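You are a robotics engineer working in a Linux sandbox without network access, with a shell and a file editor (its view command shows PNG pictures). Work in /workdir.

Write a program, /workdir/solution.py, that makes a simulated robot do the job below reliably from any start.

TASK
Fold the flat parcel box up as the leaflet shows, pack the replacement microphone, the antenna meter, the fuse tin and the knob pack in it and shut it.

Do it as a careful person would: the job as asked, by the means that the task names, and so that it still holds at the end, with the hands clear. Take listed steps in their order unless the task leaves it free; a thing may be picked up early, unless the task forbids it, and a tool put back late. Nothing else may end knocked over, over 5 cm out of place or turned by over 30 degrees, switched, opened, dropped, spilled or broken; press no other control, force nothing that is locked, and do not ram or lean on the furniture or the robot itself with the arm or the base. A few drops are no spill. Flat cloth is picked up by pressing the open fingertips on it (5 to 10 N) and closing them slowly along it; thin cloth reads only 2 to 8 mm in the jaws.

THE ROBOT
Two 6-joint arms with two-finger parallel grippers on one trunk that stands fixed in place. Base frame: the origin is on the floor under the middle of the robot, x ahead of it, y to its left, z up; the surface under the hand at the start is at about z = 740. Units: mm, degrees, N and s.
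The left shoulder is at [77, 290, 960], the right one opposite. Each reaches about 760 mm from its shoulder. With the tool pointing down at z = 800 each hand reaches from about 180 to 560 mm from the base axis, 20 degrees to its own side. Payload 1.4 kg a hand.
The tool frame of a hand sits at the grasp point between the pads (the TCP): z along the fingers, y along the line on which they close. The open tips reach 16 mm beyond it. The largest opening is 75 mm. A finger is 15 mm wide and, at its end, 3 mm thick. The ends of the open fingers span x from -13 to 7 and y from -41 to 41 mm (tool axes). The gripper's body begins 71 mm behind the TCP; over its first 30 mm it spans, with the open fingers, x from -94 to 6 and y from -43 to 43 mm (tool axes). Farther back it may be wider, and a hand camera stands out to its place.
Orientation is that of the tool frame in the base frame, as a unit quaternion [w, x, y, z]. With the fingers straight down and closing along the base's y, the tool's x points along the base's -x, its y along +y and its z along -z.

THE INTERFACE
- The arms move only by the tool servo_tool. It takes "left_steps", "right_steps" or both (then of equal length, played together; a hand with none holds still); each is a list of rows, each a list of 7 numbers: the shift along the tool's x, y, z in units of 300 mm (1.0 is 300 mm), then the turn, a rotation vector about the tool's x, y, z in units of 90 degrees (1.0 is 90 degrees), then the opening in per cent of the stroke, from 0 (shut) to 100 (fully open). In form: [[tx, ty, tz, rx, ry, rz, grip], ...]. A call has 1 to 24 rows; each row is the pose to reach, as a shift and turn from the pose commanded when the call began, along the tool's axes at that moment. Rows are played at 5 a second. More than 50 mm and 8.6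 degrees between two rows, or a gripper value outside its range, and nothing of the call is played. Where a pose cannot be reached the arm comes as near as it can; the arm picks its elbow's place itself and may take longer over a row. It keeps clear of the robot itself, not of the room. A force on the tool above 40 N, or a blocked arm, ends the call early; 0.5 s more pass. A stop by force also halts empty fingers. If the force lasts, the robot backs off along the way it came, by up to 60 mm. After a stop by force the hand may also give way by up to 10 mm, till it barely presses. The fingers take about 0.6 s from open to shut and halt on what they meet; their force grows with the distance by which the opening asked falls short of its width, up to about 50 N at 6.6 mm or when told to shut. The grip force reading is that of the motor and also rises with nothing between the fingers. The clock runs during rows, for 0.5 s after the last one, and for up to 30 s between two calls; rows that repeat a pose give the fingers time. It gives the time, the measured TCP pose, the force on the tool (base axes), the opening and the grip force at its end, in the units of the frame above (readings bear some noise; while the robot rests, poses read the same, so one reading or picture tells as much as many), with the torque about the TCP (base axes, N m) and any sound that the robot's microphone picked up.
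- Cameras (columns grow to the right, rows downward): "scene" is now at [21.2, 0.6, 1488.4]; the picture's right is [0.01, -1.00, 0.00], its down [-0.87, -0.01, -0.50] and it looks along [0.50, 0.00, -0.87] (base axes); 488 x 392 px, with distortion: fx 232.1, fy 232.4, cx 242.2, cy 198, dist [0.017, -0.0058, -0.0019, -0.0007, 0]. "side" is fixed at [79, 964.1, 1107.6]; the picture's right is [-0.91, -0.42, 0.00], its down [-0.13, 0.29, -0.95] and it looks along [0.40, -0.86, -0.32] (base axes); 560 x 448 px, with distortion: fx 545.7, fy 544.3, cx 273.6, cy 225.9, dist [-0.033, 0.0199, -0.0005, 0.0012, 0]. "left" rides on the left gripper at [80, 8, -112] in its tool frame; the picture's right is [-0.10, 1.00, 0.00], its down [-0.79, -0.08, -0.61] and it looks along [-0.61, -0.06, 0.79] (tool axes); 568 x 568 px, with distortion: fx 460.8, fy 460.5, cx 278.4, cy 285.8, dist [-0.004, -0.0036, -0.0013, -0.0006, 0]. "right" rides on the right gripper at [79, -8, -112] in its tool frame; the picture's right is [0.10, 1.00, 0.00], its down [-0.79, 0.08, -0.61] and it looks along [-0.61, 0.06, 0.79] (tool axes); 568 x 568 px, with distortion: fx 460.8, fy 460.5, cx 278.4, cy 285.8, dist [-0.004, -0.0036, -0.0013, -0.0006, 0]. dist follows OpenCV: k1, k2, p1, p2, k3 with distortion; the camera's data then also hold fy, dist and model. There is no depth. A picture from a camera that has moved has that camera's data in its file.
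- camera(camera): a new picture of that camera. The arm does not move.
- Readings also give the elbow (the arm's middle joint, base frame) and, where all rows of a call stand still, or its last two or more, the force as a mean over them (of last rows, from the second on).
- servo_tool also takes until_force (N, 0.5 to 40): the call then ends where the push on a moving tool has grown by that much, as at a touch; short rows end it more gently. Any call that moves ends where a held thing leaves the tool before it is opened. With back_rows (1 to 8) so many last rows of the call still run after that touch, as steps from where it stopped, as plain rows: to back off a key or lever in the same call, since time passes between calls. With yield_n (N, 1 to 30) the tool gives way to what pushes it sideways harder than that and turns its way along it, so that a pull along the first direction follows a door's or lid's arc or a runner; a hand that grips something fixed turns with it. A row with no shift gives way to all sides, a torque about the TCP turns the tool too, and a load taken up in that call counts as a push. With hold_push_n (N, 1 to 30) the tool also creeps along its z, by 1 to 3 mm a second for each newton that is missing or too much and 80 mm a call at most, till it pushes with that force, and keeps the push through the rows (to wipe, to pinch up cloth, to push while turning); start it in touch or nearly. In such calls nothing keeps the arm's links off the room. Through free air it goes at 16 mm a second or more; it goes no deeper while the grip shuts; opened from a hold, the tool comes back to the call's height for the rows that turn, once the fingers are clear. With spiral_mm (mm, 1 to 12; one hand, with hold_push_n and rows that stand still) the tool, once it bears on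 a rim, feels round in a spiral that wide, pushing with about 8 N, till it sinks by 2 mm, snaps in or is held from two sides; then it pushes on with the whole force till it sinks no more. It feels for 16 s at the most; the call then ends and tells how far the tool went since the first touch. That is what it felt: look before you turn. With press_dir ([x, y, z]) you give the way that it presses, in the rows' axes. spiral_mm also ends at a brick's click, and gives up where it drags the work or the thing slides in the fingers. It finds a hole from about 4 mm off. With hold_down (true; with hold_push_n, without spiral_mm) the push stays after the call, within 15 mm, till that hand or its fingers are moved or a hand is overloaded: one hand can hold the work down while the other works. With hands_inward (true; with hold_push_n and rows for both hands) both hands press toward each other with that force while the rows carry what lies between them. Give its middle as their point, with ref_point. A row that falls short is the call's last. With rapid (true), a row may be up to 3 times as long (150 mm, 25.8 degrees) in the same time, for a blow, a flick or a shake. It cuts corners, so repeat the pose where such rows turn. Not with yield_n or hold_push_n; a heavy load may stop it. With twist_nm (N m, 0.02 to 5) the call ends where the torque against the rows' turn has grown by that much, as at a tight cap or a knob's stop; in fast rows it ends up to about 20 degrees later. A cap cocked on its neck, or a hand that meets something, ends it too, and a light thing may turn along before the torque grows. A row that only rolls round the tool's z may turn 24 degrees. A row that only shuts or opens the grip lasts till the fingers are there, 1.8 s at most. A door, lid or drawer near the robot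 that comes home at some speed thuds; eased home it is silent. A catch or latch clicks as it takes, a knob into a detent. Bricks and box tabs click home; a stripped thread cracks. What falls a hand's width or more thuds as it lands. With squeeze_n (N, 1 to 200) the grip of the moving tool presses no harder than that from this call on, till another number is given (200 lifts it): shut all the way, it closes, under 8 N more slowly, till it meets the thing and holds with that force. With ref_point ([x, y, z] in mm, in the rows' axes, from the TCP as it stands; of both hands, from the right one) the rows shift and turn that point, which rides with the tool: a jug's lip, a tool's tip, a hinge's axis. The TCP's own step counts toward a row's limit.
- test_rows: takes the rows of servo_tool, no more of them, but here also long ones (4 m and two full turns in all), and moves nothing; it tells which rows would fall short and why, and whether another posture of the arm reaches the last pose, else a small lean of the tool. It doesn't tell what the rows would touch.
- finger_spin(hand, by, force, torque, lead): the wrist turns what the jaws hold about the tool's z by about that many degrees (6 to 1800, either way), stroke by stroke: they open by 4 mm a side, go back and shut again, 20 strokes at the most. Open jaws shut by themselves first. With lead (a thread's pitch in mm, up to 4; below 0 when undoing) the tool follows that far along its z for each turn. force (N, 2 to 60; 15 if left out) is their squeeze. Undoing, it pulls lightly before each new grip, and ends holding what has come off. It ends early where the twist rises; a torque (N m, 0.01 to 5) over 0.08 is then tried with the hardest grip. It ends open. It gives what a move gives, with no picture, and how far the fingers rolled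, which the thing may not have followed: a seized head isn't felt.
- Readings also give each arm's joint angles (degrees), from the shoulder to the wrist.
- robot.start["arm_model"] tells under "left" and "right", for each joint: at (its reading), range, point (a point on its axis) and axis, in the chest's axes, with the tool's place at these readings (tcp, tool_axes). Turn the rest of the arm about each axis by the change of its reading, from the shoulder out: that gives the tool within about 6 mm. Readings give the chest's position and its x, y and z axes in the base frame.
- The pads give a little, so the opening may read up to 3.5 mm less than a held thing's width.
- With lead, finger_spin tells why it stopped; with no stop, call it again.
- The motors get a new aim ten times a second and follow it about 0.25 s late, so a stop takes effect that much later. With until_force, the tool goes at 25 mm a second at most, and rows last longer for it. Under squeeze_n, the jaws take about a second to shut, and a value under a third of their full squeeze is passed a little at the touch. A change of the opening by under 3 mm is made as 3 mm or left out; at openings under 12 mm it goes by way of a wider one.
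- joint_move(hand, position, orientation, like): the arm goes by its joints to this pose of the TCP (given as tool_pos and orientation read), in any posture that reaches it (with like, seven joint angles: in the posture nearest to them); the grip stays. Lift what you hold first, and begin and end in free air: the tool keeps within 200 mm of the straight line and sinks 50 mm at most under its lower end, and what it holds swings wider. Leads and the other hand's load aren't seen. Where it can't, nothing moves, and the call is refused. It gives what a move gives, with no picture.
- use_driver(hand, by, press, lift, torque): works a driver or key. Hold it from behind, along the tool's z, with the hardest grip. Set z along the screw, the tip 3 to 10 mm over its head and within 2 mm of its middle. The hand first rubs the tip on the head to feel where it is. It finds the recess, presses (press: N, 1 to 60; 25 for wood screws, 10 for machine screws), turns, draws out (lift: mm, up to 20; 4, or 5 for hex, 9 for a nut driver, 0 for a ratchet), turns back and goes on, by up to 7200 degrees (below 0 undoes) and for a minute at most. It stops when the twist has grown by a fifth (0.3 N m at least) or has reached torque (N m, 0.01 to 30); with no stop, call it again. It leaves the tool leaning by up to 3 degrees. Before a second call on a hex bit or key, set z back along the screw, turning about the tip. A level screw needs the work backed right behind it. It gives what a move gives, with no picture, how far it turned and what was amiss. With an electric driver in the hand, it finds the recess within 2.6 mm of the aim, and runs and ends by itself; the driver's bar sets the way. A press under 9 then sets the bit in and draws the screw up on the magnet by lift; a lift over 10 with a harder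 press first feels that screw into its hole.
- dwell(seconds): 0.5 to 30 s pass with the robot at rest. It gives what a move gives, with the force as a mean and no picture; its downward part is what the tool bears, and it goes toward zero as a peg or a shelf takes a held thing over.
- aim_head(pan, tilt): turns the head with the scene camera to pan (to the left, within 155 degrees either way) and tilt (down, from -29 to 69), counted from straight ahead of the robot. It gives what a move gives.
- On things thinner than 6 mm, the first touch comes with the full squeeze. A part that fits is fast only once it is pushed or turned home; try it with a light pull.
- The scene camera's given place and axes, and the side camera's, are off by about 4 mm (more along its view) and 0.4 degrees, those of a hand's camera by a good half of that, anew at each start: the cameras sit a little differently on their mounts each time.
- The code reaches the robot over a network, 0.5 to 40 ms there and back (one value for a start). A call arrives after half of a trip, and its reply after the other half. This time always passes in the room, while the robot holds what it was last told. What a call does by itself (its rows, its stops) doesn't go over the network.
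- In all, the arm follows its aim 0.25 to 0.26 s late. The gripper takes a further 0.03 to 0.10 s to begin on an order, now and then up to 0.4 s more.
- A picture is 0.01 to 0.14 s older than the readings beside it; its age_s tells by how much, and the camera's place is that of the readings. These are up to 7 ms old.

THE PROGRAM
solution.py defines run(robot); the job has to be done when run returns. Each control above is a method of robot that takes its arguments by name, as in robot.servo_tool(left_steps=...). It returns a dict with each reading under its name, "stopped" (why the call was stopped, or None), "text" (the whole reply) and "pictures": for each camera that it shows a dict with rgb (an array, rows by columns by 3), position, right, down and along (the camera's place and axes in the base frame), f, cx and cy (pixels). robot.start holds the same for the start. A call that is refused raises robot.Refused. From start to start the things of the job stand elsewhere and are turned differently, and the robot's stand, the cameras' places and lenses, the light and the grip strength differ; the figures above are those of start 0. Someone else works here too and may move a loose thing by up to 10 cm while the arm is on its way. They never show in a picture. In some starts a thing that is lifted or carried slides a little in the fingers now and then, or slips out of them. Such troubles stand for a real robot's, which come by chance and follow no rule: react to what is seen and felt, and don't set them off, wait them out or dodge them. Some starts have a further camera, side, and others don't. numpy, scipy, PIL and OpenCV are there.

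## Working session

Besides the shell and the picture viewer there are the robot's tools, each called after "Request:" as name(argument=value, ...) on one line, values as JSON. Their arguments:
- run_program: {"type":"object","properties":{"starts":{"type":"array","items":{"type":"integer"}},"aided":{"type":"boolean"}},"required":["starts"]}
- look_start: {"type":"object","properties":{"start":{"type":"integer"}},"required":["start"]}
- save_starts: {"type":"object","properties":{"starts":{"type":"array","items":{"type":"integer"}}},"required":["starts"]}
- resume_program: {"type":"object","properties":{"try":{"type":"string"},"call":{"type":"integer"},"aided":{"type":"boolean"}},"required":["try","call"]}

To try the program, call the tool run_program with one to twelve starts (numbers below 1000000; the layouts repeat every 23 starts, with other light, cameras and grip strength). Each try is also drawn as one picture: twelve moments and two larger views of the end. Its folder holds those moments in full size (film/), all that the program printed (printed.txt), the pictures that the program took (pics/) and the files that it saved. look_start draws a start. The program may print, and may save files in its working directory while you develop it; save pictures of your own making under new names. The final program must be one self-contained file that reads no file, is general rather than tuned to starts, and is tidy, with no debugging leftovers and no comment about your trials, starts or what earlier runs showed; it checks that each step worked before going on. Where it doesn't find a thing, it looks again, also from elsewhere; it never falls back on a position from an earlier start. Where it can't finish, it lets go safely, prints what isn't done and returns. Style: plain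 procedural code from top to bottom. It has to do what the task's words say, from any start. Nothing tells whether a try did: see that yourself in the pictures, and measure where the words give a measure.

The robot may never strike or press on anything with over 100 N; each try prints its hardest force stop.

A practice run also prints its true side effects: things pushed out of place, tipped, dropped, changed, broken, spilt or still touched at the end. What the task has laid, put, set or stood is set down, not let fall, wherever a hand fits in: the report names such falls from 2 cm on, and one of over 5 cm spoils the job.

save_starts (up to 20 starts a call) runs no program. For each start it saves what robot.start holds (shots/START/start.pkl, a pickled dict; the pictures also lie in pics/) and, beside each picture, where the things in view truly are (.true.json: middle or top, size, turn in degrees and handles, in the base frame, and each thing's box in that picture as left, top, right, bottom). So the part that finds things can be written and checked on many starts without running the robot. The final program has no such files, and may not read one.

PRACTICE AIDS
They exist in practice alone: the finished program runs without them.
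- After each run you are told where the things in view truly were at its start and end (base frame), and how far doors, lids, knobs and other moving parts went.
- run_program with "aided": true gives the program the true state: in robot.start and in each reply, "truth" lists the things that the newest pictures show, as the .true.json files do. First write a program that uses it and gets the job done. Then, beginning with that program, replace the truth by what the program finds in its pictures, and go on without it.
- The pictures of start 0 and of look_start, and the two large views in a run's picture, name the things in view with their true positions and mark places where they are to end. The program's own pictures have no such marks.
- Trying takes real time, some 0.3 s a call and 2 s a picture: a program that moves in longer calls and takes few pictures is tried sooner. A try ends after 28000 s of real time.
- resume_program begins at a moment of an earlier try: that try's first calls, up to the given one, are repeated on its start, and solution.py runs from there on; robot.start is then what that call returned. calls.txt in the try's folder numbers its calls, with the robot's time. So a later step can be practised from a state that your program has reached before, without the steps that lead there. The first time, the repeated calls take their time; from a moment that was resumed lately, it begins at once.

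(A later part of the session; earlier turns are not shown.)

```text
truly, parts that move: flat parcel box left front ear turns from 90 (shut) to 0 (open) degrees: -0 at the start, -17.7 to 164.7 on the way, 96.4 at the end; flat parcel box left side turns from 90 (shut) to 0 (open) degrees: 0 at the start, 0 to 144.3 on the way, 52.1 at the end; flat parcel box left back ear turns from 90 (shut) to 0 (open) degrees: 0 at the start, -17.9 to 150.9 on the way, 86.9 at the end; flat parcel box front wall turns from 90 (shut) to 0 (open) degrees: -0 at the start, -2.8 to 131.6 on the way, 23.5 at the end; flat parcel box wall top turns from 90 (shut) to 0 (open) degrees: -0 at the start, -0.2 to 162.1 on the way, 95 at the end; flat parcel box inner wall turns from 90 (shut) to 0 (open) degrees: -0 at the start, -14.7 to 12.5 on the way, 1.6 at the end; flat parcel box back wall turns from 90 (shut) to 0 (open) degrees: -0 at the start, -1.9 to 0.4 on the way, 0.2 at the end; flat parcel box left lid wing turns from 90 (shut) to 0 (open) degrees: 0 at the start, 0 to 0.1 on the way, 0.1 at the end
FAILED in fold_front: GiveUp('the tabs of the front wall did not click home') t 840.6 calls 570

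start 3: the program ran to its end; ended at 875 s after 591 calls; force stops 0; side effects: pz box is still touched; picture: runs/053_start3/film.png
truly, at the start (base frame, mm): flat parcel box middle [463.0, 265.0, 741.0], turned 30.0 degrees; replacement microphone middle [578.0, -190.0, 752.0], turned -159.0 degrees; flat parcel box inside top [462.0, 266.0, 743.0], turned 30.0 degrees; antenna meter middle [294.0, 49.0, 751.0], turned -95.0 degrees; fuse tin middle [435.0, -74.0, 749.0], turned -24.0 degrees; knob pack middle [554.0, -66.0, 750.0], turned -92.0 degrees; flat parcel box left side middle [353.0, 202.0, 741.0], turned to 0.0 degrees (shut 90.0, open 0.0); flat parcel box left back ear middle [301.0, 293.0, 741.0], turned to 0.0 degrees (shut 90.0, open 0.0); flat parcel box back wall middle [409.0, 360.0, 741.0], turned to -0.0 degrees (shut 90.0, open 0.0); flat parcel box left front ear middle [405.0, 110.0, 741.0], turned to -0.0 degrees (shut 90.0, open 0.0); flat parcel box front wall middle [518.0, 169.0, 741.0], turned to -0.0 degrees (shut 90.0, open 0.0); flat parcel box left lid wing middle [255.0, 397.0, 741.0], turned to 0.0 degrees (shut 90.0, open 0.0); flat parcel box lid middle [357.0, 451.0, 741.0], turned to -0.0 degrees (shut 90.0, open 0.0); flat parcel box wall top middle [534.0, 140.0, 741.0], turned to -0.0 degrees (shut 90.0, open 0.0); flat parcel box right side middle [574.0, 328.0, 741.0], turned to -0.0 degrees (shut 90.0, open 0.0); flat parcel box right back ear middle [522.0, 419.0, 741.0], turned to 0.0 degrees (shut 90.0, open 0.0)
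truly, at the end (base frame, mm): flat parcel box middle [393.0, 170.0, 741.0], turned 0.0 degrees; replacement microphone middle [578.0, -190.0, 752.0], turned -159.0 degrees; flat parcel box inside top [393.0, 172.0, 743.0], turned 0.0 degrees; antenna meter middle [435.0, -200.0, 751.0], turned -91.0 degrees; fuse tin middle [407.0, -116.0, 749.0], turned -92.0 degrees; knob pack middle [554.0, -66.0, 750.0], turned -92.0 degrees; flat parcel box back wall middle [394.0, 280.0, 742.0], turned to 0.2 degrees (shut 90.0, open 0.0); flat parcel box left back ear middle [325.0, 248.0, 774.0], turned to 87.2 degrees (shut 90.0, open 0.0); flat parcel box right back ear middle [463.0, 247.0, 774.0], turned to 87.5 degrees (shut 90.0, open 0.0); flat parcel box inner wall middle [392.0, -7.0, 742.0], turned to -1.4 degrees (shut 90.0, open 0.0); flat parcel box left side middle [295.0, 171.0, 772.0], turned to 86.0 degrees (shut 90.0, open 0.0); flat parcel box right side middle [492.0, 169.0, 772.0], turned to 86.1 degrees (shut 90.0, open 0.0); flat parcel box wall top middle [393.0, 26.0, 742.0], turned to 0.8 degrees (shut 90.0, open 0.0); flat parcel box front wall middle [393.0, 60.0, 742.0], turned to 0.5 degrees (shut 90.0, open 0.0); flat parcel box left front ear middle [324.0, 94.0, 774.0], turned to 87.5 degrees (shut 90.0, open 0.0); flat parcel box right front ear middle [462.0, 92.0, 774.0], turned to 86.7 degrees (shut 90.0, open 0.0)
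truly, parts that move: flat parcel box left side turns from 90 (shut) to 0 (open) degrees: 0 at the start, 0 to 144.3 on the way, 86 at the end; flat parcel box left back ear turns from 90 (shut) to 0 (open) degrees: 0 at the start, -17.9 to 151.3 on the way, 87.2 at the end; flat parcel box back wall turns from 90 (shut) to 0 (open) degrees: -0 at the start, -1.9 to 0.8 on the way, 0.2 at the end; flat parcel box left front ear turns from 90 (shut) to 0 (open) degrees: -0 at the start, -17.7 to 151.8 on the way, 87.5 at the end; flat parcel box front wall turns from 90 (shut) to 0 (open) degrees: -0 at the start, -2.6 to 13.5 on the way, 0.5 at the end; flat parcel box left lid wing turns from 90 (shut) to 0 (open) degrees: 0 at the start, 0 to 0 on the way, 0 at the end; flat parcel box lid turns from 90 (shut) to 0 (open) degrees: -0 at the start, -0.1 to 0.1 on the way, -0.1 at the end; flat parcel box wall top turns from 90 (shut) to 0 (open) degrees: -0 at the start, -0.3 to 12.8 on the way, 0.8 at the end
FAILED in fold_front: GiveUp('the front wall could not be raised') t 873.9 calls 591

start 5: the program ran to its end; ended at 814 s after 534 calls; force stops 0; side effects: pz box is still touched; picture: runs/053_start5/film.png
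truly, at the start (base frame, mm): flat parcel box middle [450.0, 123.0, 741.0], turned 3.0 degrees; replacement microphone middle [465.0, -310.0, 752.0], turned 28.0 degrees; flat parcel box inside top [450.0, 125.0, 743.0], turned 3.0 degrees; antenna meter middle [358.0, -221.0, 751.0], turned 165.0 degrees; fuse tin middle [505.0, -173.0, 749.0], turned -74.0 degrees; knob pack middle [313.0, -108.0, 750.0], turned 176.0 degrees; flat parcel box left front ear middle [328.0, 12.0, 741.0], turned to -0.0 degrees (shut 90.0, open 0.0); flat parcel box left side middle [323.0, 117.0, 741.0], turned to 0.0 degrees (shut 90.0, open 0.0); flat parcel box left back ear middle [319.0, 222.0, 741.0], turned to 0.0 degrees (shut 90.0, open 0.0); flat parcel box front wall middle [456.0, 14.0, 741.0], turned to -0.0 degrees (shut 90.0, open 0.0); flat parcel box wall top middle [457.0, -20.0, 741.0], turned to -0.0 degrees (shut 90.0, open 0.0); flat parcel box inner wall middle [459.0, -54.0, 741.0], turned to -0.0 degrees (shut 90.0, open 0.0); flat parcel box back wall middle [445.0, 233.0, 741.0], turned to -0.0 degrees (shut 90.0, open 0.0); flat parcel box left lid wing middle [325.0, 336.0, 741.0], turned to 0.0 degrees (shut 90.0, open 0.0); flat parcel box right front ear middle [582.0, 24.0, 741.0], turned to -0.0 degrees (shut 90.0, open 0.0); flat parcel box right side middle [577.0, 129.0, 741.0], turned to -0.0 degrees (shut 90.0, open 0.0)
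truly, at the end (base frame, mm): flat parcel box middle [394.0, 176.0, 741.0], turned 0.0 degrees; replacement microphone middle [465.0, -310.0, 752.0], turned 28.0 degrees; flat parcel box inside top [394.0, 177.0, 743.0], turned 0.0 degrees; antenna meter middle [358.0, -221.0, 751.0], turned 165.0 degrees; fuse tin middle [505.0, -173.0, 749.0], turned -74.0 degrees; knob pack middle [303.0, -109.0, 750.0], turned 90.0 degrees; flat parcel box back wall middle [393.0, 285.0, 742.0], turned to 0.3 degrees (shut 90.0, open 0.0); flat parcel box left back ear middle [324.0, 252.0, 774.0], turned to 87.5 degrees (shut 90.0, open 0.0); flat parcel box right back ear middle [463.0, 253.0, 774.0], turned to 87.2 degrees (shut 90.0, open 0.0); flat parcel box inner wall middle [394.0, -1.0, 745.0], turned to -1.6 degrees (shut 90.0, open 0.0); flat parcel box left side middle [295.0, 175.0, 772.0], turned to 86.0 degrees (shut 90.0, open 0.0); flat parcel box right side middle [492.0, 176.0, 772.0], turned to 85.9 degrees (shut 90.0, open 0.0); flat parcel box wall top middle [394.0, 32.0, 742.0], turned to 6.0 degrees (shut 90.0, open 0.0); flat parcel box front wall middle [394.0, 66.0, 742.0], turned to 0.1 degrees (shut 90.0, open 0.0); flat parcel box left front ear middle [325.0, 98.0, 774.0], turned to 87.7 degrees (shut 90.0, open 0.0); flat parcel box right front ear middle [463.0, 99.0, 774.0], turned to 86.7 degrees (shut 90.0, open 0.0)
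truly, parts that move: flat parcel box left front ear turns from 90 (shut) to 0 (open) degrees: -0 at the start, -17.5 to 152.1 on the way, 87.7 at the end; flat parcel box left side turns from 90 (shut) to 0 (open) degrees: 0 at the start, 0 to 144.2 on the way, 86 at the end; flat parcel box left back ear turns from 90 (shut) to 0 (open) degrees: 0 at the start, -17.7 to 151.5 on the way, 87.5 at the end; flat parcel box front wall turns from 90 (shut) to 0 (open) degrees: -0 at the start, -3.2 to 12.7 on the way, 0.1 at the end; flat parcel box wall top turns from 90 (shut) to 0 (open) degrees: -0 at the start, -0.2 to 23.5 on the way, 6 at the end; flat parcel box inner wall turns from 90 (shut) to 0 (open) degrees: -0 at the start, -1.6 to 14.4 on the way, -1.6 at the end; flat parcel box back wall turns from 90 (shut) to 0 (open) degrees: -0 at the start, -1.7 to 0.3 on the way, 0.3 at the end; flat parcel box left lid wing turns from 90 (shut) to 0 (open) degrees: 0 at the start, 0 to 0.1 on the way, 0 at the end
FAILED in fold_front: GiveUp('the front wall could not be raised') t 813.3 calls 534

start 6: the program ran to its end; ended at 376 s after 234 calls; force stops 0; side effects: none; picture: runs/053_start6/film.png
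truly, at the start (base frame, mm): flat parcel box middle [345.0, 142.0, 741.0], turned 35.0 degrees; replacement microphone middle [289.0, -78.0, 752.0], turned -84.0 degrees; flat parcel box inside top [344.0, 143.0, 743.0], turned 35.0 degrees; antenna meter middle [350.0, -187.0, 751.0], turned 59.0 degrees; fuse tin middle [517.0, -87.0, 749.0], turned 25.0 degrees; knob pack middle [634.0, -25.0, 750.0], turned -70.0 degrees; flat parcel box left front ear middle [302.0, -17.0, 741.0], turned to -0.0 degrees (shut 90.0, open 0.0); flat parcel box left side middle [241.0, 68.0, 741.0], turned to 0.0 degrees (shut 90.0, open 0.0); flat parcel box back wall middle [281.0, 231.0, 741.0], turned to -0.0 degrees (shut 90.0, open 0.0); flat parcel box left back ear middle [180.0, 155.0, 741.0], turned to 0.0 degrees (shut 90.0, open 0.0); flat parcel box front wall middle [408.0, 52.0, 741.0], turned to -0.0 degrees (shut 90.0, open 0.0); flat parcel box inner wall middle [447.0, -3.0, 741.0], turned to -0.0 degrees (shut 90.0, open 0.0); flat parcel box wall top middle [428.0, 24.0, 741.0], turned to -0.0 degrees (shut 90.0, open 0.0); flat parcel box right side middle [449.0, 215.0, 741.0], turned to -0.0 degrees (shut 90.0, open 0.0); flat parcel box right back ear middle [388.0, 301.0, 741.0], turned to 0.0 degrees (shut 90.0, open 0.0); flat parcel box lid middle [221.0, 317.0, 741.0], turned to 0.0 degrees (shut 90.0, open 0.0)
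truly, at the end (base frame, mm): flat parcel box middle [343.0, 137.0, 742.0], turned 34.0 degrees; replacement microphone middle [430.0, -133.0, 752.0], turned -119.0 degrees; flat parcel box inside top [342.0, 138.0, 743.0], turned 34.0 degrees; antenna meter middle [350.0, -187.0, 751.0], turned 59.0 degrees; fuse tin middle [517.0, -87.0, 749.0], turned 25.0 degrees; knob pack middle [634.0, -25.0, 750.0], turned -70.0 degrees; flat parcel box right side middle [448.0, 208.0, 742.0], turned to 0.4 degrees (shut 90.0, open 0.0); flat parcel box right back ear middle [389.0, 295.0, 742.0], turned to 0.2 degrees (shut 90.0, open 0.0); flat parcel box right front ear middle [508.0, 121.0, 742.0], turned to 0.3 degrees (shut 90.0, open 0.0); flat parcel box back wall middle [282.0, 227.0, 742.0], turned to -0.0 degrees (shut 90.0, open 0.0); flat parcel box front wall middle [405.0, 46.0, 742.0], turned to 0.0 degrees (shut 90.0, open 0.0); flat parcel box right lid wing middle [316.0, 382.0, 742.0], turned to 0.1 degrees (shut 90.0, open 0.0); flat parcel box wall top middle [424.0, 18.0, 742.0], turned to -0.1 degrees (shut 90.0, open 0.0); flat parcel box inner wall middle [443.0, -10.0, 742.0], turned to 0.0 degrees (shut 90.0, open 0.0); flat parcel box lid middle [223.0, 314.0, 741.0], turned to 0.0 degrees (shut 90.0, open 0.0); box leaflet middle [704.0, 302.0, 873.0], turned -82.0 degrees
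truly, parts that move: flat parcel box left front ear turns from 90 (shut) to 0 (open) degrees: -0 at the start, -0 to -0 on the way, -0 at the end; flat parcel box left side turns from 90 (shut) to 0 (open) degrees: 0 at the start, 0 to 0.1 on the way, 0 at the end; flat parcel box back wall turns from 90 (shut) to 0 (open) degrees: -0 at the start, -0 to 0.1 on the way, -0 at the end; flat parcel box left back ear turns from 90 (shut) to 0 (open) degrees: 0 at the start, 0 to 0 on the way, 0 at the end; flat parcel box front wall turns from 90 (shut) to 0 (open) degrees: -0 at the start, -0 to 0.2 on the way, 0 at the end; flat parcel box inner wall turns from 90 (shut) to 0 (open) degrees: -0 at the start, -0 to 0.1 on the way, 0 at the end; flat parcel box wall top turns from 90 (shut) to 0 (open) degrees: -0 at the start, -0.1 to -0 on the way, -0.1 at the end; flat parcel box right side turns from 90 (shut) to 0 (open) degrees: -0 at the start, -0 to 2.3 on the way, 0.4 at the end
FAILED in fold_sides: GiveUp('the far side could not be raised') t 376.1 calls 234

start 12: the program ran to its end; ended at 762 s after 513 calls; force stops 0; side effects: pz box is still touched; picture: runs/053_start12/film.png
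truly, at the start (base frame, mm): flat parcel box middle [361.0, 144.0, 741.0], turned 7.0 degrees; replacement microphone middle [268.0, -166.0, 752.0], turned -169.0 degrees; flat parcel box inside top [361.0, 146.0, 743.0], turned 7.0 degrees; antenna meter middle [364.0, -201.0, 751.0], turned 177.0 degrees; fuse tin middle [603.0, -184.0, 749.0], turned 133.0 degrees; knob pack middle [491.0, -189.0, 750.0], turned 86.0 degrees; flat parcel box front wall middle [376.0, 35.0, 741.0], turned to -0.0 degrees (shut 90.0, open 0.0); flat parcel box left side middle [235.0, 128.0, 741.0], turned to 0.0 degrees (shut 90.0, open 0.0); flat parcel box left front ear middle [249.0, 24.0, 741.0], turned to -0.0 degrees (shut 90.0, open 0.0); flat parcel box wall top middle [380.0, 2.0, 741.0], turned to -0.0 degrees (shut 90.0, open 0.0); flat parcel box inner wall middle [384.0, -31.0, 741.0], turned to -0.0 degrees (shut 90.0, open 0.0); flat parcel box back wall middle [347.0, 253.0, 741.0], turned to -0.0 degrees (shut 90.0, open 0.0); flat parcel box left back ear middle [222.0, 232.0, 741.0], turned to 0.0 degrees (shut 90.0, open 0.0); flat parcel box right side middle [488.0, 161.0, 741.0], turned to -0.0 degrees (shut 90.0, open 0.0); flat parcel box right front ear middle [501.0, 57.0, 741.0], turned to -0.0 degrees (shut 90.0, open 0.0); flat parcel box right back ear middle [474.0, 265.0, 741.0], turned to 0.0 degrees (shut 90.0, open 0.0)
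truly, at the end (base frame, mm): flat parcel box middle [396.0, 183.0, 741.0], turned 1.0 degrees; replacement microphone middle [268.0, -166.0, 752.0], turned -169.0 degrees; flat parcel box inside top [396.0, 184.0, 743.0], turned 1.0 degrees; antenna meter middle [364.0, -201.0, 751.0], turned 177.0 degrees; fuse tin middle [603.0, -184.0, 749.0], turned 133.0 degrees; knob pack middle [491.0, -189.0, 750.0], turned 86.0 degrees; flat parcel box back wall middle [395.0, 292.0, 742.0], turned to 0.2 degrees (shut 90.0, open 0.0); flat parcel box right back ear middle [465.0, 260.0, 774.0], turned to 87.5 degrees (shut 90.0, open 0.0); flat parcel box left back ear middle [325.0, 259.0, 774.0], turned to 87.2 degrees (shut 90.0, open 0.0); flat parcel box inner wall middle [398.0, 6.0, 743.0], turned to -1.6 degrees (shut 90.0, open 0.0); flat parcel box right side middle [495.0, 184.0, 772.0], turned to 85.5 degrees (shut 90.0, open 0.0); flat parcel box left side middle [297.0, 181.0, 772.0], turned to 84.8 degrees (shut 90.0, open 0.0); flat parcel box wall top middle [397.0, 39.0, 742.0], turned to 3.0 degrees (shut 90.0, open 0.0); flat parcel box front wall middle [397.0, 73.0, 742.0], turned to 0.1 degrees (shut 90.0, open 0.0); flat parcel box right front ear middle [466.0, 106.0, 774.0], turned to 87.5 degrees (shut 90.0, open 0.0); flat parcel box left front ear middle [327.0, 105.0, 775.0], turned to 87.3 degrees (shut 90.0, open 0.0)
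truly, parts that move: flat parcel box front wall turns from 90 (shut) to 0 (open) degrees: -0 at the start, -1.9 to 13.7 on the way, 0.1 at the end; flat parcel box left side turns from 90 (shut) to 0 (open) degrees: 0 at the start, 0 to 142.3 on the way, 84.8 at the end; flat parcel box left front ear turns from 90 (shut) to 0 (open) degrees: -0 at the start, -12.7 to 151.4 on the way, 87.3 at the end; flat parcel box wall top turns from 90 (shut) to 0 (open) degrees: -0 at the start, -0.2 to 19.8 on the way, 3 at the end; flat parcel box inner wall turns from 90 (shut) to 0 (open) degrees: -0 at the start, -1.6 to 14.3 on the way, -1.6 at the end; flat parcel box back wall turns from 90 (shut) to 0 (open) degrees: -0 at the start, -1.8 to 0.4 on the way, 0.2 at the end; flat parcel box left back ear turns from 90 (shut) to 0 (open) degrees: 0 at the start, -12.9 to 151 on the way, 87.2 at the end; flat parcel box right side turns from 90 (shut) to 0 (open) degrees: -0 at the start, -0 to 143.6 on the way, 85.5 at the end
FAILED in fold_front: GiveUp('the front wall could not be raised') t 761.3 calls 513

start 14: the program ran to its end; ended at 862 s after 611 calls; force stops 0; side effects: pz box is still touched; picture: runs/053_start14/film.png
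truly, at the start (base frame, mm): flat parcel box middle [488.0, 291.0, 741.0], turned 19.0 degrees; replacement microphone middle [410.0, -54.0, 752.0], turned 62.0 degrees; flat parcel box inside top [488.0, 293.0, 743.0], turned 19.0 degrees; antenna meter middle [684.0, -102.0, 751.0], turned 68.0 degrees; fuse tin middle [649.0, 29.0, 749.0], turned -142.0 degrees; knob pack middle [546.0, 7.0, 750.0], turned -72.0 degrees; flat parcel box left side middle [368.0, 250.0, 741.0], turned to 0.0 degrees (shut 90.0, open 0.0); flat parcel box left front ear middle [402.0, 150.0, 741.0], turned to -0.0 degrees (shut 90.0, open 0.0); flat parcel box left back ear middle [334.0, 349.0, 741.0], turned to 0.0 degrees (shut 90.0, open 0.0); flat parcel box front wall middle [524.0, 187.0, 741.0], turned to -0.0 degrees (shut 90.0, open 0.0); flat parcel box back wall middle [453.0, 395.0, 741.0], turned to -0.0 degrees (shut 90.0, open 0.0); flat parcel box wall top middle [535.0, 155.0, 741.0], turned to -0.0 degrees (shut 90.0, open 0.0); flat parcel box left lid wing middle [308.0, 460.0, 741.0], turned to 0.0 degrees (shut 90.0, open 0.0); flat parcel box inner wall middle [546.0, 124.0, 741.0], turned to -0.0 degrees (shut 90.0, open 0.0); flat parcel box lid middle [419.0, 494.0, 741.0], turned to 0.0 degrees (shut 90.0, open 0.0); flat parcel box right side middle [609.0, 332.0, 741.0], turned to -0.0 degrees (shut 90.0, open 0.0)
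truly, at the end (base frame, mm): flat parcel box middle [400.0, 177.0, 741.0], turned 0.0 degrees; replacement microphone middle [409.0, -110.0, 752.0], turned 91.0 degrees; flat parcel box inside top [400.0, 178.0, 743.0], turned 0.0 degrees; antenna meter middle [684.0, -102.0, 751.0], turned 68.0 degrees; fuse tin middle [649.0, 29.0, 749.0], turned -142.0 degrees; knob pack middle [524.0, -67.0, 750.0], turned -91.0 degrees; flat parcel box back wall middle [400.0, 286.0, 742.0], turned to 0.2 degrees (shut 90.0, open 0.0); flat parcel box left back ear middle [331.0, 254.0, 774.0], turned to 87.1 degrees (shut 90.0, open 0.0); flat parcel box right back ear middle [469.0, 254.0, 774.0], turned to 87.6 degrees (shut 90.0, open 0.0); flat parcel box inner wall middle [401.0, 0.0, 745.0], turned to 1.0 degrees (shut 90.0, open 0.0); flat parcel box left side middle [301.0, 176.0, 772.0], turned to 86.0 degrees (shut 90.0, open 0.0); flat parcel box right side middle [499.0, 177.0, 772.0], turned to 85.8 degrees (shut 90.0, open 0.0); flat parcel box wall top middle [401.0, 33.0, 742.0], turned to 3.0 degrees (shut 90.0, open 0.0); flat parcel box front wall middle [401.0, 67.0, 742.0], turned to 0.4 degrees (shut 90.0, open 0.0); flat parcel box left front ear middle [331.0, 100.0, 774.0], turned to 87.9 degrees (shut 90.0, open 0.0); flat parcel box right front ear middle [470.0, 100.0, 774.0], turned to 87.3 degrees (shut 90.0, open 0.0)
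truly, parts that move: flat parcel box left side turns from 90 (shut) to 0 (open) degrees: 0 at the start, 0 to 144.2 on the way, 86 at the end; flat parcel box left front ear turns from 90 (shut) to 0 (open) degrees: -0 at the start, -17.6 to 152.3 on the way, 87.9 at the end; flat parcel box left back ear turns from 90 (shut) to 0 (open) degrees: 0 at the start, -17.8 to 150.8 on the way, 87.1 at the end; flat parcel box front wall turns from 90 (shut) to 0 (open) degrees: -0 at the start, -1.2 to 12.7 on the way, 0.4 at the end; flat parcel box back wall turns from 90 (shut) to 0 (open) degrees: -0 at the start, -1.9 to 0.3 on the way, 0.2 at the end; flat parcel box wall top turns from 90 (shut) to 0 (open) degrees: -0 at the start, -0.3 to 13.4 on the way, 3 at the end; flat parcel box left lid wing turns from 90 (shut) to 0 (open) degrees: 0 at the start, 0 to 0.1 on the way, 0 at the end; flat parcel box inner wall turns from 90 (shut) to 0 (open) degrees: -0 at the start, -1 to 12.2 on the way, 1 at the end
FAILED in fold_front: GiveUp('the front wall could not be raised') t 861.1 calls 611

start 16: the program ran to its end; ended at 885 s after 604 calls; force stops 0; side effects: pz box is still touched; picture: runs/053_start16/film.png
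truly, at the start (base frame, mm): flat parcel box middle [411.0, 192.0, 741.0], turned -37.0 degrees; replacement microphone middle [301.0, -159.0, 752.0], turned -1.0 degrees; flat parcel box inside top [412.0, 194.0, 743.0], turned -37.0 degrees; antenna meter middle [329.0, -287.0, 751.0], turned -22.0 degrees; fuse tin middle [493.0, -176.0, 749.0], turned 46.0 degrees; knob pack middle [393.0, -62.0, 750.0], turned 59.0 degrees; flat parcel box front wall middle [345.0, 105.0, 741.0], turned to -0.0 degrees (shut 90.0, open 0.0); flat parcel box wall top middle [325.0, 78.0, 741.0], turned to -0.0 degrees (shut 90.0, open 0.0); flat parcel box inner wall middle [304.0, 51.0, 741.0], turned to -0.0 degrees (shut 90.0, open 0.0); flat parcel box left front ear middle [246.0, 185.0, 741.0], turned to -0.0 degrees (shut 90.0, open 0.0); flat parcel box left side middle [310.0, 269.0, 741.0], turned to -0.0 degrees (shut 90.0, open 0.0); flat parcel box right front ear middle [449.0, 32.0, 741.0], turned to -0.0 degrees (shut 90.0, open 0.0); flat parcel box right side middle [513.0, 116.0, 741.0], turned to -0.0 degrees (shut 90.0, open 0.0); flat parcel box back wall middle [477.0, 280.0, 741.0], turned to -0.0 degrees (shut 90.0, open 0.0); flat parcel box left back ear middle [373.0, 353.0, 741.0], turned to 0.0 degrees (shut 90.0, open 0.0); flat parcel box right back ear middle [576.0, 200.0, 741.0], turned to 0.0 degrees (shut 90.0, open 0.0)
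truly, at the end (base frame, mm): flat parcel box middle [403.0, 179.0, 741.0], turned 0.0 degrees; replacement microphone middle [301.0, -159.0, 752.0], turned -1.0 degrees; flat parcel box inside top [403.0, 180.0, 743.0], turned 0.0 degrees; antenna meter middle [329.0, -287.0, 751.0], turned -22.0 degrees; fuse tin middle [493.0, -176.0, 749.0], turned 46.0 degrees; knob pack middle [412.0, -96.0, 750.0], turned 89.0 degrees; flat parcel box back wall middle [404.0, 288.0, 742.0], turned to 0.3 degrees (shut 90.0, open 0.0); flat parcel box inner wall middle [403.0, 49.0, 801.0], turned to -0.3 degrees (shut 90.0, open 0.0); flat parcel box left back ear middle [326.0, 256.0, 779.0], turned to 87.5 degrees (shut 90.0, open 0.0); flat parcel box right back ear middle [483.0, 255.0, 780.0], turned to 87.3 degrees (shut 90.0, open 0.0); flat parcel box wall top middle [403.0, 44.0, 768.0], turned to 77.2 degrees (shut 90.0, open 0.0); flat parcel box left front ear middle [325.0, 107.0, 779.0], turned to 97.5 degrees (shut 90.0, open 0.0); flat parcel box front wall middle [403.0, 71.0, 753.0], turned to 22.4 degrees (shut 90.0, open 0.0); flat parcel box left side middle [297.0, 179.0, 771.0], turned to 72.1 degrees (shut 90.0, open 0.0); flat parcel box right front ear middle [483.0, 107.0, 780.0], turned to 97.7 degrees (shut 90.0, open 0.0); flat parcel box right side middle [510.0, 178.0, 770.0], turned to 70.2 degrees (shut 90.0, open 0.0)
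truly, parts that move: flat parcel box front wall turns from 90 (shut) to 0 (open) degrees: -0 at the start, -1.1 to 120.9 on the way, 22.4 at the end; flat parcel box wall top turns from 90 (shut) to 0 (open) degrees: -0 at the start, -0.9 to 158.5 on the way, 77.2 at the end; flat parcel box inner wall turns from 90 (shut) to 0 (open) degrees: -0 at the start, -8.2 to 11.2 on the way, -0.3 at the end; flat parcel box left front ear turns from 90 (shut) to 0 (open) degrees: -0 at the start, -13.9 to 166.7 on the way, 97.5 at the end; flat parcel box left side turns from 90 (shut) to 0 (open) degrees: -0 at the start, -0 to 142.8 on the way, 72.1 at the end; flat parcel box right front ear turns from 90 (shut) to 0 (open) degrees: -0 at the start, -16.5 to 166.8 on the way, 97.7 at the end; flat parcel box right side turns from 90 (shut) to 0 (open) degrees: -0 at the start, -0 to 143.8 on the way, 70.2 at the end; flat parcel box back wall turns from 90 (shut) to 0 (open) degrees: -0 at the start, -1.3 to 0.3 on the way, 0.3 at the end
FAILED in fold_front: GiveUp('the tabs of the front wall did not click home') t 884.7 calls 604

start 18: the program ran to its end; ended at 966 s after 650 calls; force stops 0; side effects: pz box front is still touched; pz box inner is still touched; picture: runs/053_start18/film.png
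truly, at the start (base frame, mm): flat parcel box middle [472.0, 345.0, 741.0], turned -17.0 degrees; replacement microphone middle [359.0, 34.0, 752.0], turned 15.0 degrees; flat parcel box inside top [472.0, 347.0, 743.0], turned -17.0 degrees; antenna meter middle [470.0, -102.0, 751.0], turned -54.0 degrees; fuse tin middle [608.0, 115.0, 749.0], turned 3.0 degrees; knob pack middle [456.0, 4.0, 750.0], turned -49.0 degrees; flat parcel box left front ear middle [320.0, 282.0, 742.0], turned to 0.0 degrees (shut 90.0, open 0.0); flat parcel box left side middle [350.0, 382.0, 742.0], turned to 0.0 degrees (shut 90.0, open 0.0); flat parcel box front wall middle [440.0, 240.0, 741.0], turned to -0.0 degrees (shut 90.0, open 0.0); flat parcel box wall top middle [430.0, 208.0, 741.0], turned to 0.0 degrees (shut 90.0, open 0.0); flat parcel box inner wall middle [420.0, 176.0, 741.0], turned to 0.0 degrees (shut 90.0, open 0.0); flat parcel box left back ear middle [381.0, 483.0, 742.0], turned to 0.0 degrees (shut 90.0, open 0.0); flat parcel box back wall middle [504.0, 450.0, 742.0], turned to 0.0 degrees (shut 90.0, open 0.0); flat parcel box right front ear middle [563.0, 208.0, 742.0], turned to 0.0 degrees (shut 90.0, open 0.0); flat parcel box right side middle [594.0, 308.0, 742.0], turned to 0.0 degrees (shut 90.0, open 0.0); flat parcel box left lid wing middle [425.0, 587.0, 742.0], turned to 0.0 degrees (shut 90.0, open 0.0)
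truly, at the end (base frame, mm): flat parcel box middle [409.0, 77.0, 742.0], turned 8.0 degrees; replacement microphone middle [581.0, -133.0, 752.0], turned -91.0 degrees; flat parcel box inside top [409.0, 78.0, 744.0], turned 8.0 degrees; antenna meter middle [470.0, -102.0, 751.0], turned -54.0 degrees; fuse tin middle [562.0, -34.0, 749.0], turned 90.0 degrees; knob pack middle [356.0, -99.0, 750.0], turned -90.0 degrees; flat parcel box wall top middle [419.0, 1.0, 803.0], turned to 82.4 degrees (shut 90.0, open 0.0); flat parcel box inner wall middle [419.0, 4.0, 773.0], turned to 98.0 degrees (shut 90.0, open 0.0); flat parcel box front wall middle [420.0, -2.0, 772.0], turned to 89.7 degrees (shut 90.0, open 0.0); flat parcel box left front ear middle [352.0, -8.0, 773.0], turned to 89.6 degrees (shut 90.0, open 0.0); flat parcel box right front ear middle [486.0, 10.0, 773.0], turned to 89.6 degrees (shut 90.0, open 0.0); flat parcel box lid flap middle [366.0, 388.0, 746.0], turned to 9.7 degrees (shut 90.0, open 0.0); flat parcel box left side middle [313.0, 63.0, 773.0], turned to 88.8 degrees (shut 90.0, open 0.0); flat parcel box right side middle [505.0, 90.0, 773.0], turned to 88.8 degrees (shut 90.0, open 0.0); flat parcel box left back ear middle [331.0, 144.0, 774.0], turned to 87.1 degrees (shut 90.0, open 0.0); flat parcel box lid middle [380.0, 289.0, 742.0], turned to -0.7 degrees (shut 90.0, open 0.0)
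truly, parts that move: flat parcel box left front ear turns from 90 (shut) to 0 (open) degrees: 0 at the start, -17.5 to 151.6 on the way, 89.6 at the end; flat parcel box left side turns from 90 (shut) to 0 (open) degrees: 0 at the start, 0 to 144.2 on the way, 88.8 at the end; flat parcel box front wall turns from 90 (shut) to 0 (open) degrees: -0 at the start, -2.8 to 91.4 on the way, 89.7 at the end; flat parcel box wall top turns from 90 (shut) to 0 (open) degrees: 0 at the start, -0.2 to 97.7 on the way, 82.4 at the end; flat parcel box inner wall turns from 90 (shut) to 0 (open) degrees: 0 at the start, -1.8 to 105.2 on the way, 98 at the end; flat parcel box left back ear turns from 90 (shut) to 0 (open) degrees: 0 at the start, -17.7 to 151.2 on the way, 87.1 at the end; flat parcel box back wall turns from 90 (shut) to 0 (open) degrees: 0 at the start, -1.9 to 0.7 on the way, -0.6 at the end; flat parcel box right front ear turns from 90 (shut) to 0 (open) degrees: 0 at the start, -19.5 to 151.1 on the way, 89.6 at the end
FAILED in fold_lid: GiveUp('the card could not be taken') t 965.6 calls 650

start 19: the program ran to its end; ended at 820 s after 543 calls; force stops 2, the hardest at 41 N; side effects: pz box is still touched; picture: runs/053_start19/film.png
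truly, at the start (base frame, mm): flat parcel box middle [337.0, 122.0, 741.0], turned -5.0 degrees; replacement microphone middle [326.0, -179.0, 752.0], turned 104.0 degrees; flat parcel box inside top [337.0, 124.0, 743.0], turned -5.0 degrees; antenna meter middle [265.0, -308.0, 751.0], turned -165.0 degrees; fuse tin middle [443.0, -199.0, 749.0], turned 58.0 degrees; knob pack middle [375.0, -291.0, 750.0], turned 132.0 degrees; flat parcel box left front ear middle [202.0, 27.0, 741.0], turned to -0.0 degrees (shut 90.0, open 0.0); flat parcel box front wall middle [328.0, 13.0, 741.0], turned to -0.0 degrees (shut 90.0, open 0.0); flat parcel box wall top middle [325.0, -21.0, 741.0], turned to -0.0 degrees (shut 90.0, open 0.0); flat parcel box left side middle [210.0, 132.0, 741.0], turned to 0.0 degrees (shut 90.0, open 0.0); flat parcel box inner wall middle [322.0, -54.0, 741.0], turned to -0.0 degrees (shut 90.0, open 0.0); flat parcel box left back ear middle [218.0, 237.0, 741.0], turned to 0.0 degrees (shut 90.0, open 0.0); flat parcel box right front ear middle [455.0, 7.0, 741.0], turned to -0.0 degrees (shut 90.0, open 0.0); flat parcel box back wall middle [345.0, 232.0, 741.0], turned to -0.0 degrees (shut 90.0, open 0.0); flat parcel box right side middle [463.0, 112.0, 741.0], turned to -0.0 degrees (shut 90.0, open 0.0); flat parcel box right back ear middle [472.0, 217.0, 741.0], turned to 0.0 degrees (shut 90.0, open 0.0)
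truly, at the end (base frame, mm): flat parcel box middle [379.0, 170.0, 741.0], turned 3.0 degrees; replacement microphone middle [326.0, -179.0, 752.0], turned 104.0 degrees; flat parcel box inside top [378.0, 172.0, 743.0], turned 3.0 degrees; antenna meter middle [265.0, -308.0, 751.0], turned -165.0 degrees; fuse tin middle [443.0, -199.0, 749.0], turned 58.0 degrees; knob pack middle [375.0, -291.0, 750.0], turned 132.0 degrees; flat parcel box back wall middle [374.0, 280.0, 742.0], turned to 0.2 degrees (shut 90.0, open 0.0); flat parcel box left back ear middle [306.0, 244.0, 774.0], turned to 87.3 degrees (shut 90.0, open 0.0); flat parcel box right back ear middle [445.0, 250.0, 774.0], turned to 87.4 degrees (shut 90.0, open 0.0); flat parcel box inner wall middle [386.0, -7.0, 746.0], turned to 1.0 degrees (shut 90.0, open 0.0); flat parcel box left side middle [280.0, 166.0, 772.0], turned to 85.8 degrees (shut 90.0, open 0.0); flat parcel box right side middle [477.0, 175.0, 772.0], turned to 85.4 degrees (shut 90.0, open 0.0); flat parcel box wall top middle [385.0, 27.0, 744.0], turned to 0.9 degrees (shut 90.0, open 0.0); flat parcel box front wall middle [383.0, 60.0, 742.0], turned to 1.8 degrees (shut 90.0, open 0.0); flat parcel box left front ear middle [313.0, 90.0, 774.0], turned to 86.8 degrees (shut 90.0, open 0.0); flat parcel box right front ear middle [452.0, 96.0, 774.0], turned to 87.2 degrees (shut 90.0, open 0.0)
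truly, parts that move: flat parcel box left front ear turns from 90 (shut) to 0 (open) degrees: -0 at the start, -17.8 to 150.5 on the way, 86.8 at the end; flat parcel box front wall turns from 90 (shut) to 0 (open) degrees: -0 at the start, -1.7 to 12.9 on the way, 1.8 at the end; flat parcel box wall top turns from 90 (shut) to 0 (open) degrees: -0 at the start, -0.9 to 11.5 on the way, 0.9 at the end; flat parcel box left side turns from 90 (shut) to 0 (open) degrees: 0 at the start, 0 to 144.3 on the way, 85.8 at the end; flat parcel box inner wall turns from 90 (shut) to 0 (open) degrees: -0 at the start, -0.6 to 10.7 on the way, 1 at the end; flat parcel box left back ear turns from 90 (shut) to 0 (open) degrees: 0 at the start, -18 to 151.2 on the way, 87.3 at the end; flat parcel box right front ear turns from 90 (shut) to 0 (open) degrees: -0 at the start, -15.4 to 151 on the way, 87.2 at the end; flat parcel box back wall turns from 90 (shut) to 0 (open) degrees: -0 at the start, -1.7 to 0.4 on the way, 0.2 at the end
FAILED in fold_front: GiveUp('the front wall could not be raised') t 819.0 calls 543

start 21: the program ran to its end; ended at 566 s after 466 calls; force stops 1, the hardest at 40 N; side effects: none; picture: runs/053_start21/film.png
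truly, at the start (base frame, mm): flat parcel box middle [363.0, 289.0, 741.0], turned 24.0 degrees; replacement microphone middle [476.0, -76.0, 752.0], turned -19.0 degrees; flat parcel box inside top [363.0, 290.0, 743.0], turned 24.0 degrees; antenna meter middle [313.0, -100.0, 751.0], turned -84.0 degrees; fuse tin middle [411.0, 14.0, 749.0], turned -178.0 degrees; knob pack middle [494.0, -179.0, 750.0], turned -142.0 degrees; flat parcel box front wall middle [409.0, 189.0, 741.0], turned to -0.0 degrees (shut 90.0, open 0.0); flat parcel box left front ear middle [291.0, 141.0, 741.0], turned to -0.0 degrees (shut 90.0, open 0.0); flat parcel box wall top middle [423.0, 158.0, 741.0], turned to -0.0 degrees (shut 90.0, open 0.0); flat parcel box left side middle [248.0, 236.0, 741.0], turned to 0.0 degrees (shut 90.0, open 0.0); flat parcel box inner wall middle [437.0, 128.0, 741.0], turned to -0.0 degrees (shut 90.0, open 0.0); flat parcel box left back ear middle [204.0, 332.0, 741.0], turned to 0.0 degrees (shut 90.0, open 0.0); flat parcel box right front ear middle [522.0, 246.0, 741.0], turned to -0.0 degrees (shut 90.0, open 0.0); flat parcel box back wall middle [318.0, 389.0, 741.0], turned to -0.0 degrees (shut 90.0, open 0.0); flat parcel box right side middle [479.0, 341.0, 741.0], turned to -0.0 degrees (shut 90.0, open 0.0); flat parcel box right back ear middle [435.0, 437.0, 741.0], turned to 0.0 degrees (shut 90.0, open 0.0)
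truly, at the end (base frame, mm): flat parcel box middle [418.0, 312.0, 741.0], turned 30.0 degrees; replacement microphone middle [455.0, -95.0, 752.0], turned -59.0 degrees; flat parcel box inside top [417.0, 313.0, 743.0], turned 30.0 degrees; antenna meter middle [313.0, -100.0, 751.0], turned -84.0 degrees; fuse tin middle [385.0, -168.0, 749.0], turned 90.0 degrees; knob pack middle [494.0, -179.0, 750.0], turned -142.0 degrees; flat parcel box left side middle [311.0, 249.0, 755.0], turned to 26.5 degrees (shut 90.0, open 0.0); flat parcel box left back ear middle [258.0, 340.0, 755.0], turned to -0.0 degrees (shut 90.0, open 0.0); flat parcel box left front ear middle [364.0, 158.0, 755.0], turned to 0.0 degrees (shut 90.0, open 0.0); flat parcel box back wall middle [363.0, 407.0, 742.0], turned to 0.0 degrees (shut 90.0, open 0.0); flat parcel box front wall middle [474.0, 217.0, 742.0], turned to 0.0 degrees (shut 90.0, open 0.0); flat parcel box left lid wing middle [209.0, 442.0, 742.0], turned to 0.4 degrees (shut 90.0, open 0.0); flat parcel box wall top middle [491.0, 188.0, 742.0], turned to -0.0 degrees (shut 90.0, open 0.0); flat parcel box lid middle [310.0, 497.0, 742.0], turned to -0.0 degrees (shut 90.0, open 0.0); flat parcel box inner wall middle [507.0, 159.0, 742.0], turned to -0.0 degrees (shut 90.0, open 0.0); flat parcel box right side middle [528.0, 376.0, 742.0], turned to 0.1 degrees (shut 90.0, open 0.0)
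truly, parts that move: flat parcel box front wall turns from 90 (shut) to 0 (open) degrees: -0 at the start, -0 to 0.1 on the way, 0 at the end; flat parcel box left front ear turns from 90 (shut) to 0 (open) degrees: -0 at the start, -0 to -0 on the way, 0 at the end; flat parcel box wall top turns from 90 (shut) to 0 (open) degrees: -0 at the start, -0 to -0 on the way, -0 at the end; flat parcel box left side turns from 90 (shut) to 0 (open) degrees: 0 at the start, 0 to 68.1 on the way, 26.5 at the end; flat parcel box inner wall turns from 90 (shut) to 0 (open) degrees: -0 at the start, -0 to -0 on the way, -0 at the end; flat parcel box left back ear turns from 90 (shut) to 0 (open) degrees: 0 at the start, 0 to 0 on the way, -0 at the end; flat parcel box right front ear turns from 90 (shut) to 0 (open) degrees: -0 at the start, -0 to 0.1 on the way, 0.1 at the end; flat parcel box back wall turns from 90 (shut) to 0 (open) degrees: -0 at the start, -0 to 0.4 on the way, 0 at the end
FAILED in fold_sides: GiveUp('the blank could not be brought within reach') t 565.6 calls 466
```

```bash
cd /workdir && ls && wc -l src/*.py && ls runs | tail -30
```

```text
__pycache__
arm.py
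cal1.py
cal2.py
cal3.py
cal_views.pkl
ck
dall.sh
dev
dry.py
ds.py
e1.py
e2.py
e3.py
e4.py
e5.py
e6.py
e7.py
e8.py
e9.py
ed.py
fit7.pkl
geo.py
lg.sh
lib.py
mk.sh
mont.py
off.py
old
pics
pv.py
runs
sh.py
shots
solution.py
src
start0
t1.py
t10.py
t11.py
t12.py
t13.py
t14.py
t15.py
t16.py
t17.py
t18.py
t19.py
t2.py
t20.py
t21.py
t22.py
t23.py
t24.py
t25.py
t26.py
t27.py
t28.py
t29.py
t3.py
t30.py
t31.py
t32.py
t33.py
t34.py
t35.py
t36.py
t37.py
t38.py
t39.py
t4.py
t40.py
t5.py
t6.py
t7.py
t8.py
t9.py
tab.py
v
x_lift.py
x_seat.py
x_u.py
   102 src/a_kin.py
   221 src/b_move.py
   305 src/c_see.py
   232 src/cc_track.py
   160 src/cd_things.py
   277 src/d_survey.py
   113 src/dbg.py
   403 src/e_fold.py
   182 src/f_lid.py
   276 src/g_items.py
    35 src/z_run.py
  2306 total
040_start14
040_start7
041_start11
042_start12
042_start19
042_start2
042_start21
042_start6
042_start7
042_start9
043_start9
044_start9
045_start9
046_start9
047_start9
048_start9
049_start9
052_start9
053_start0
053_start1
053_start12
053_start14
053_start16
053_start18
053_start19
053_start2
053_start21
053_start3
053_start5
053_start6
```

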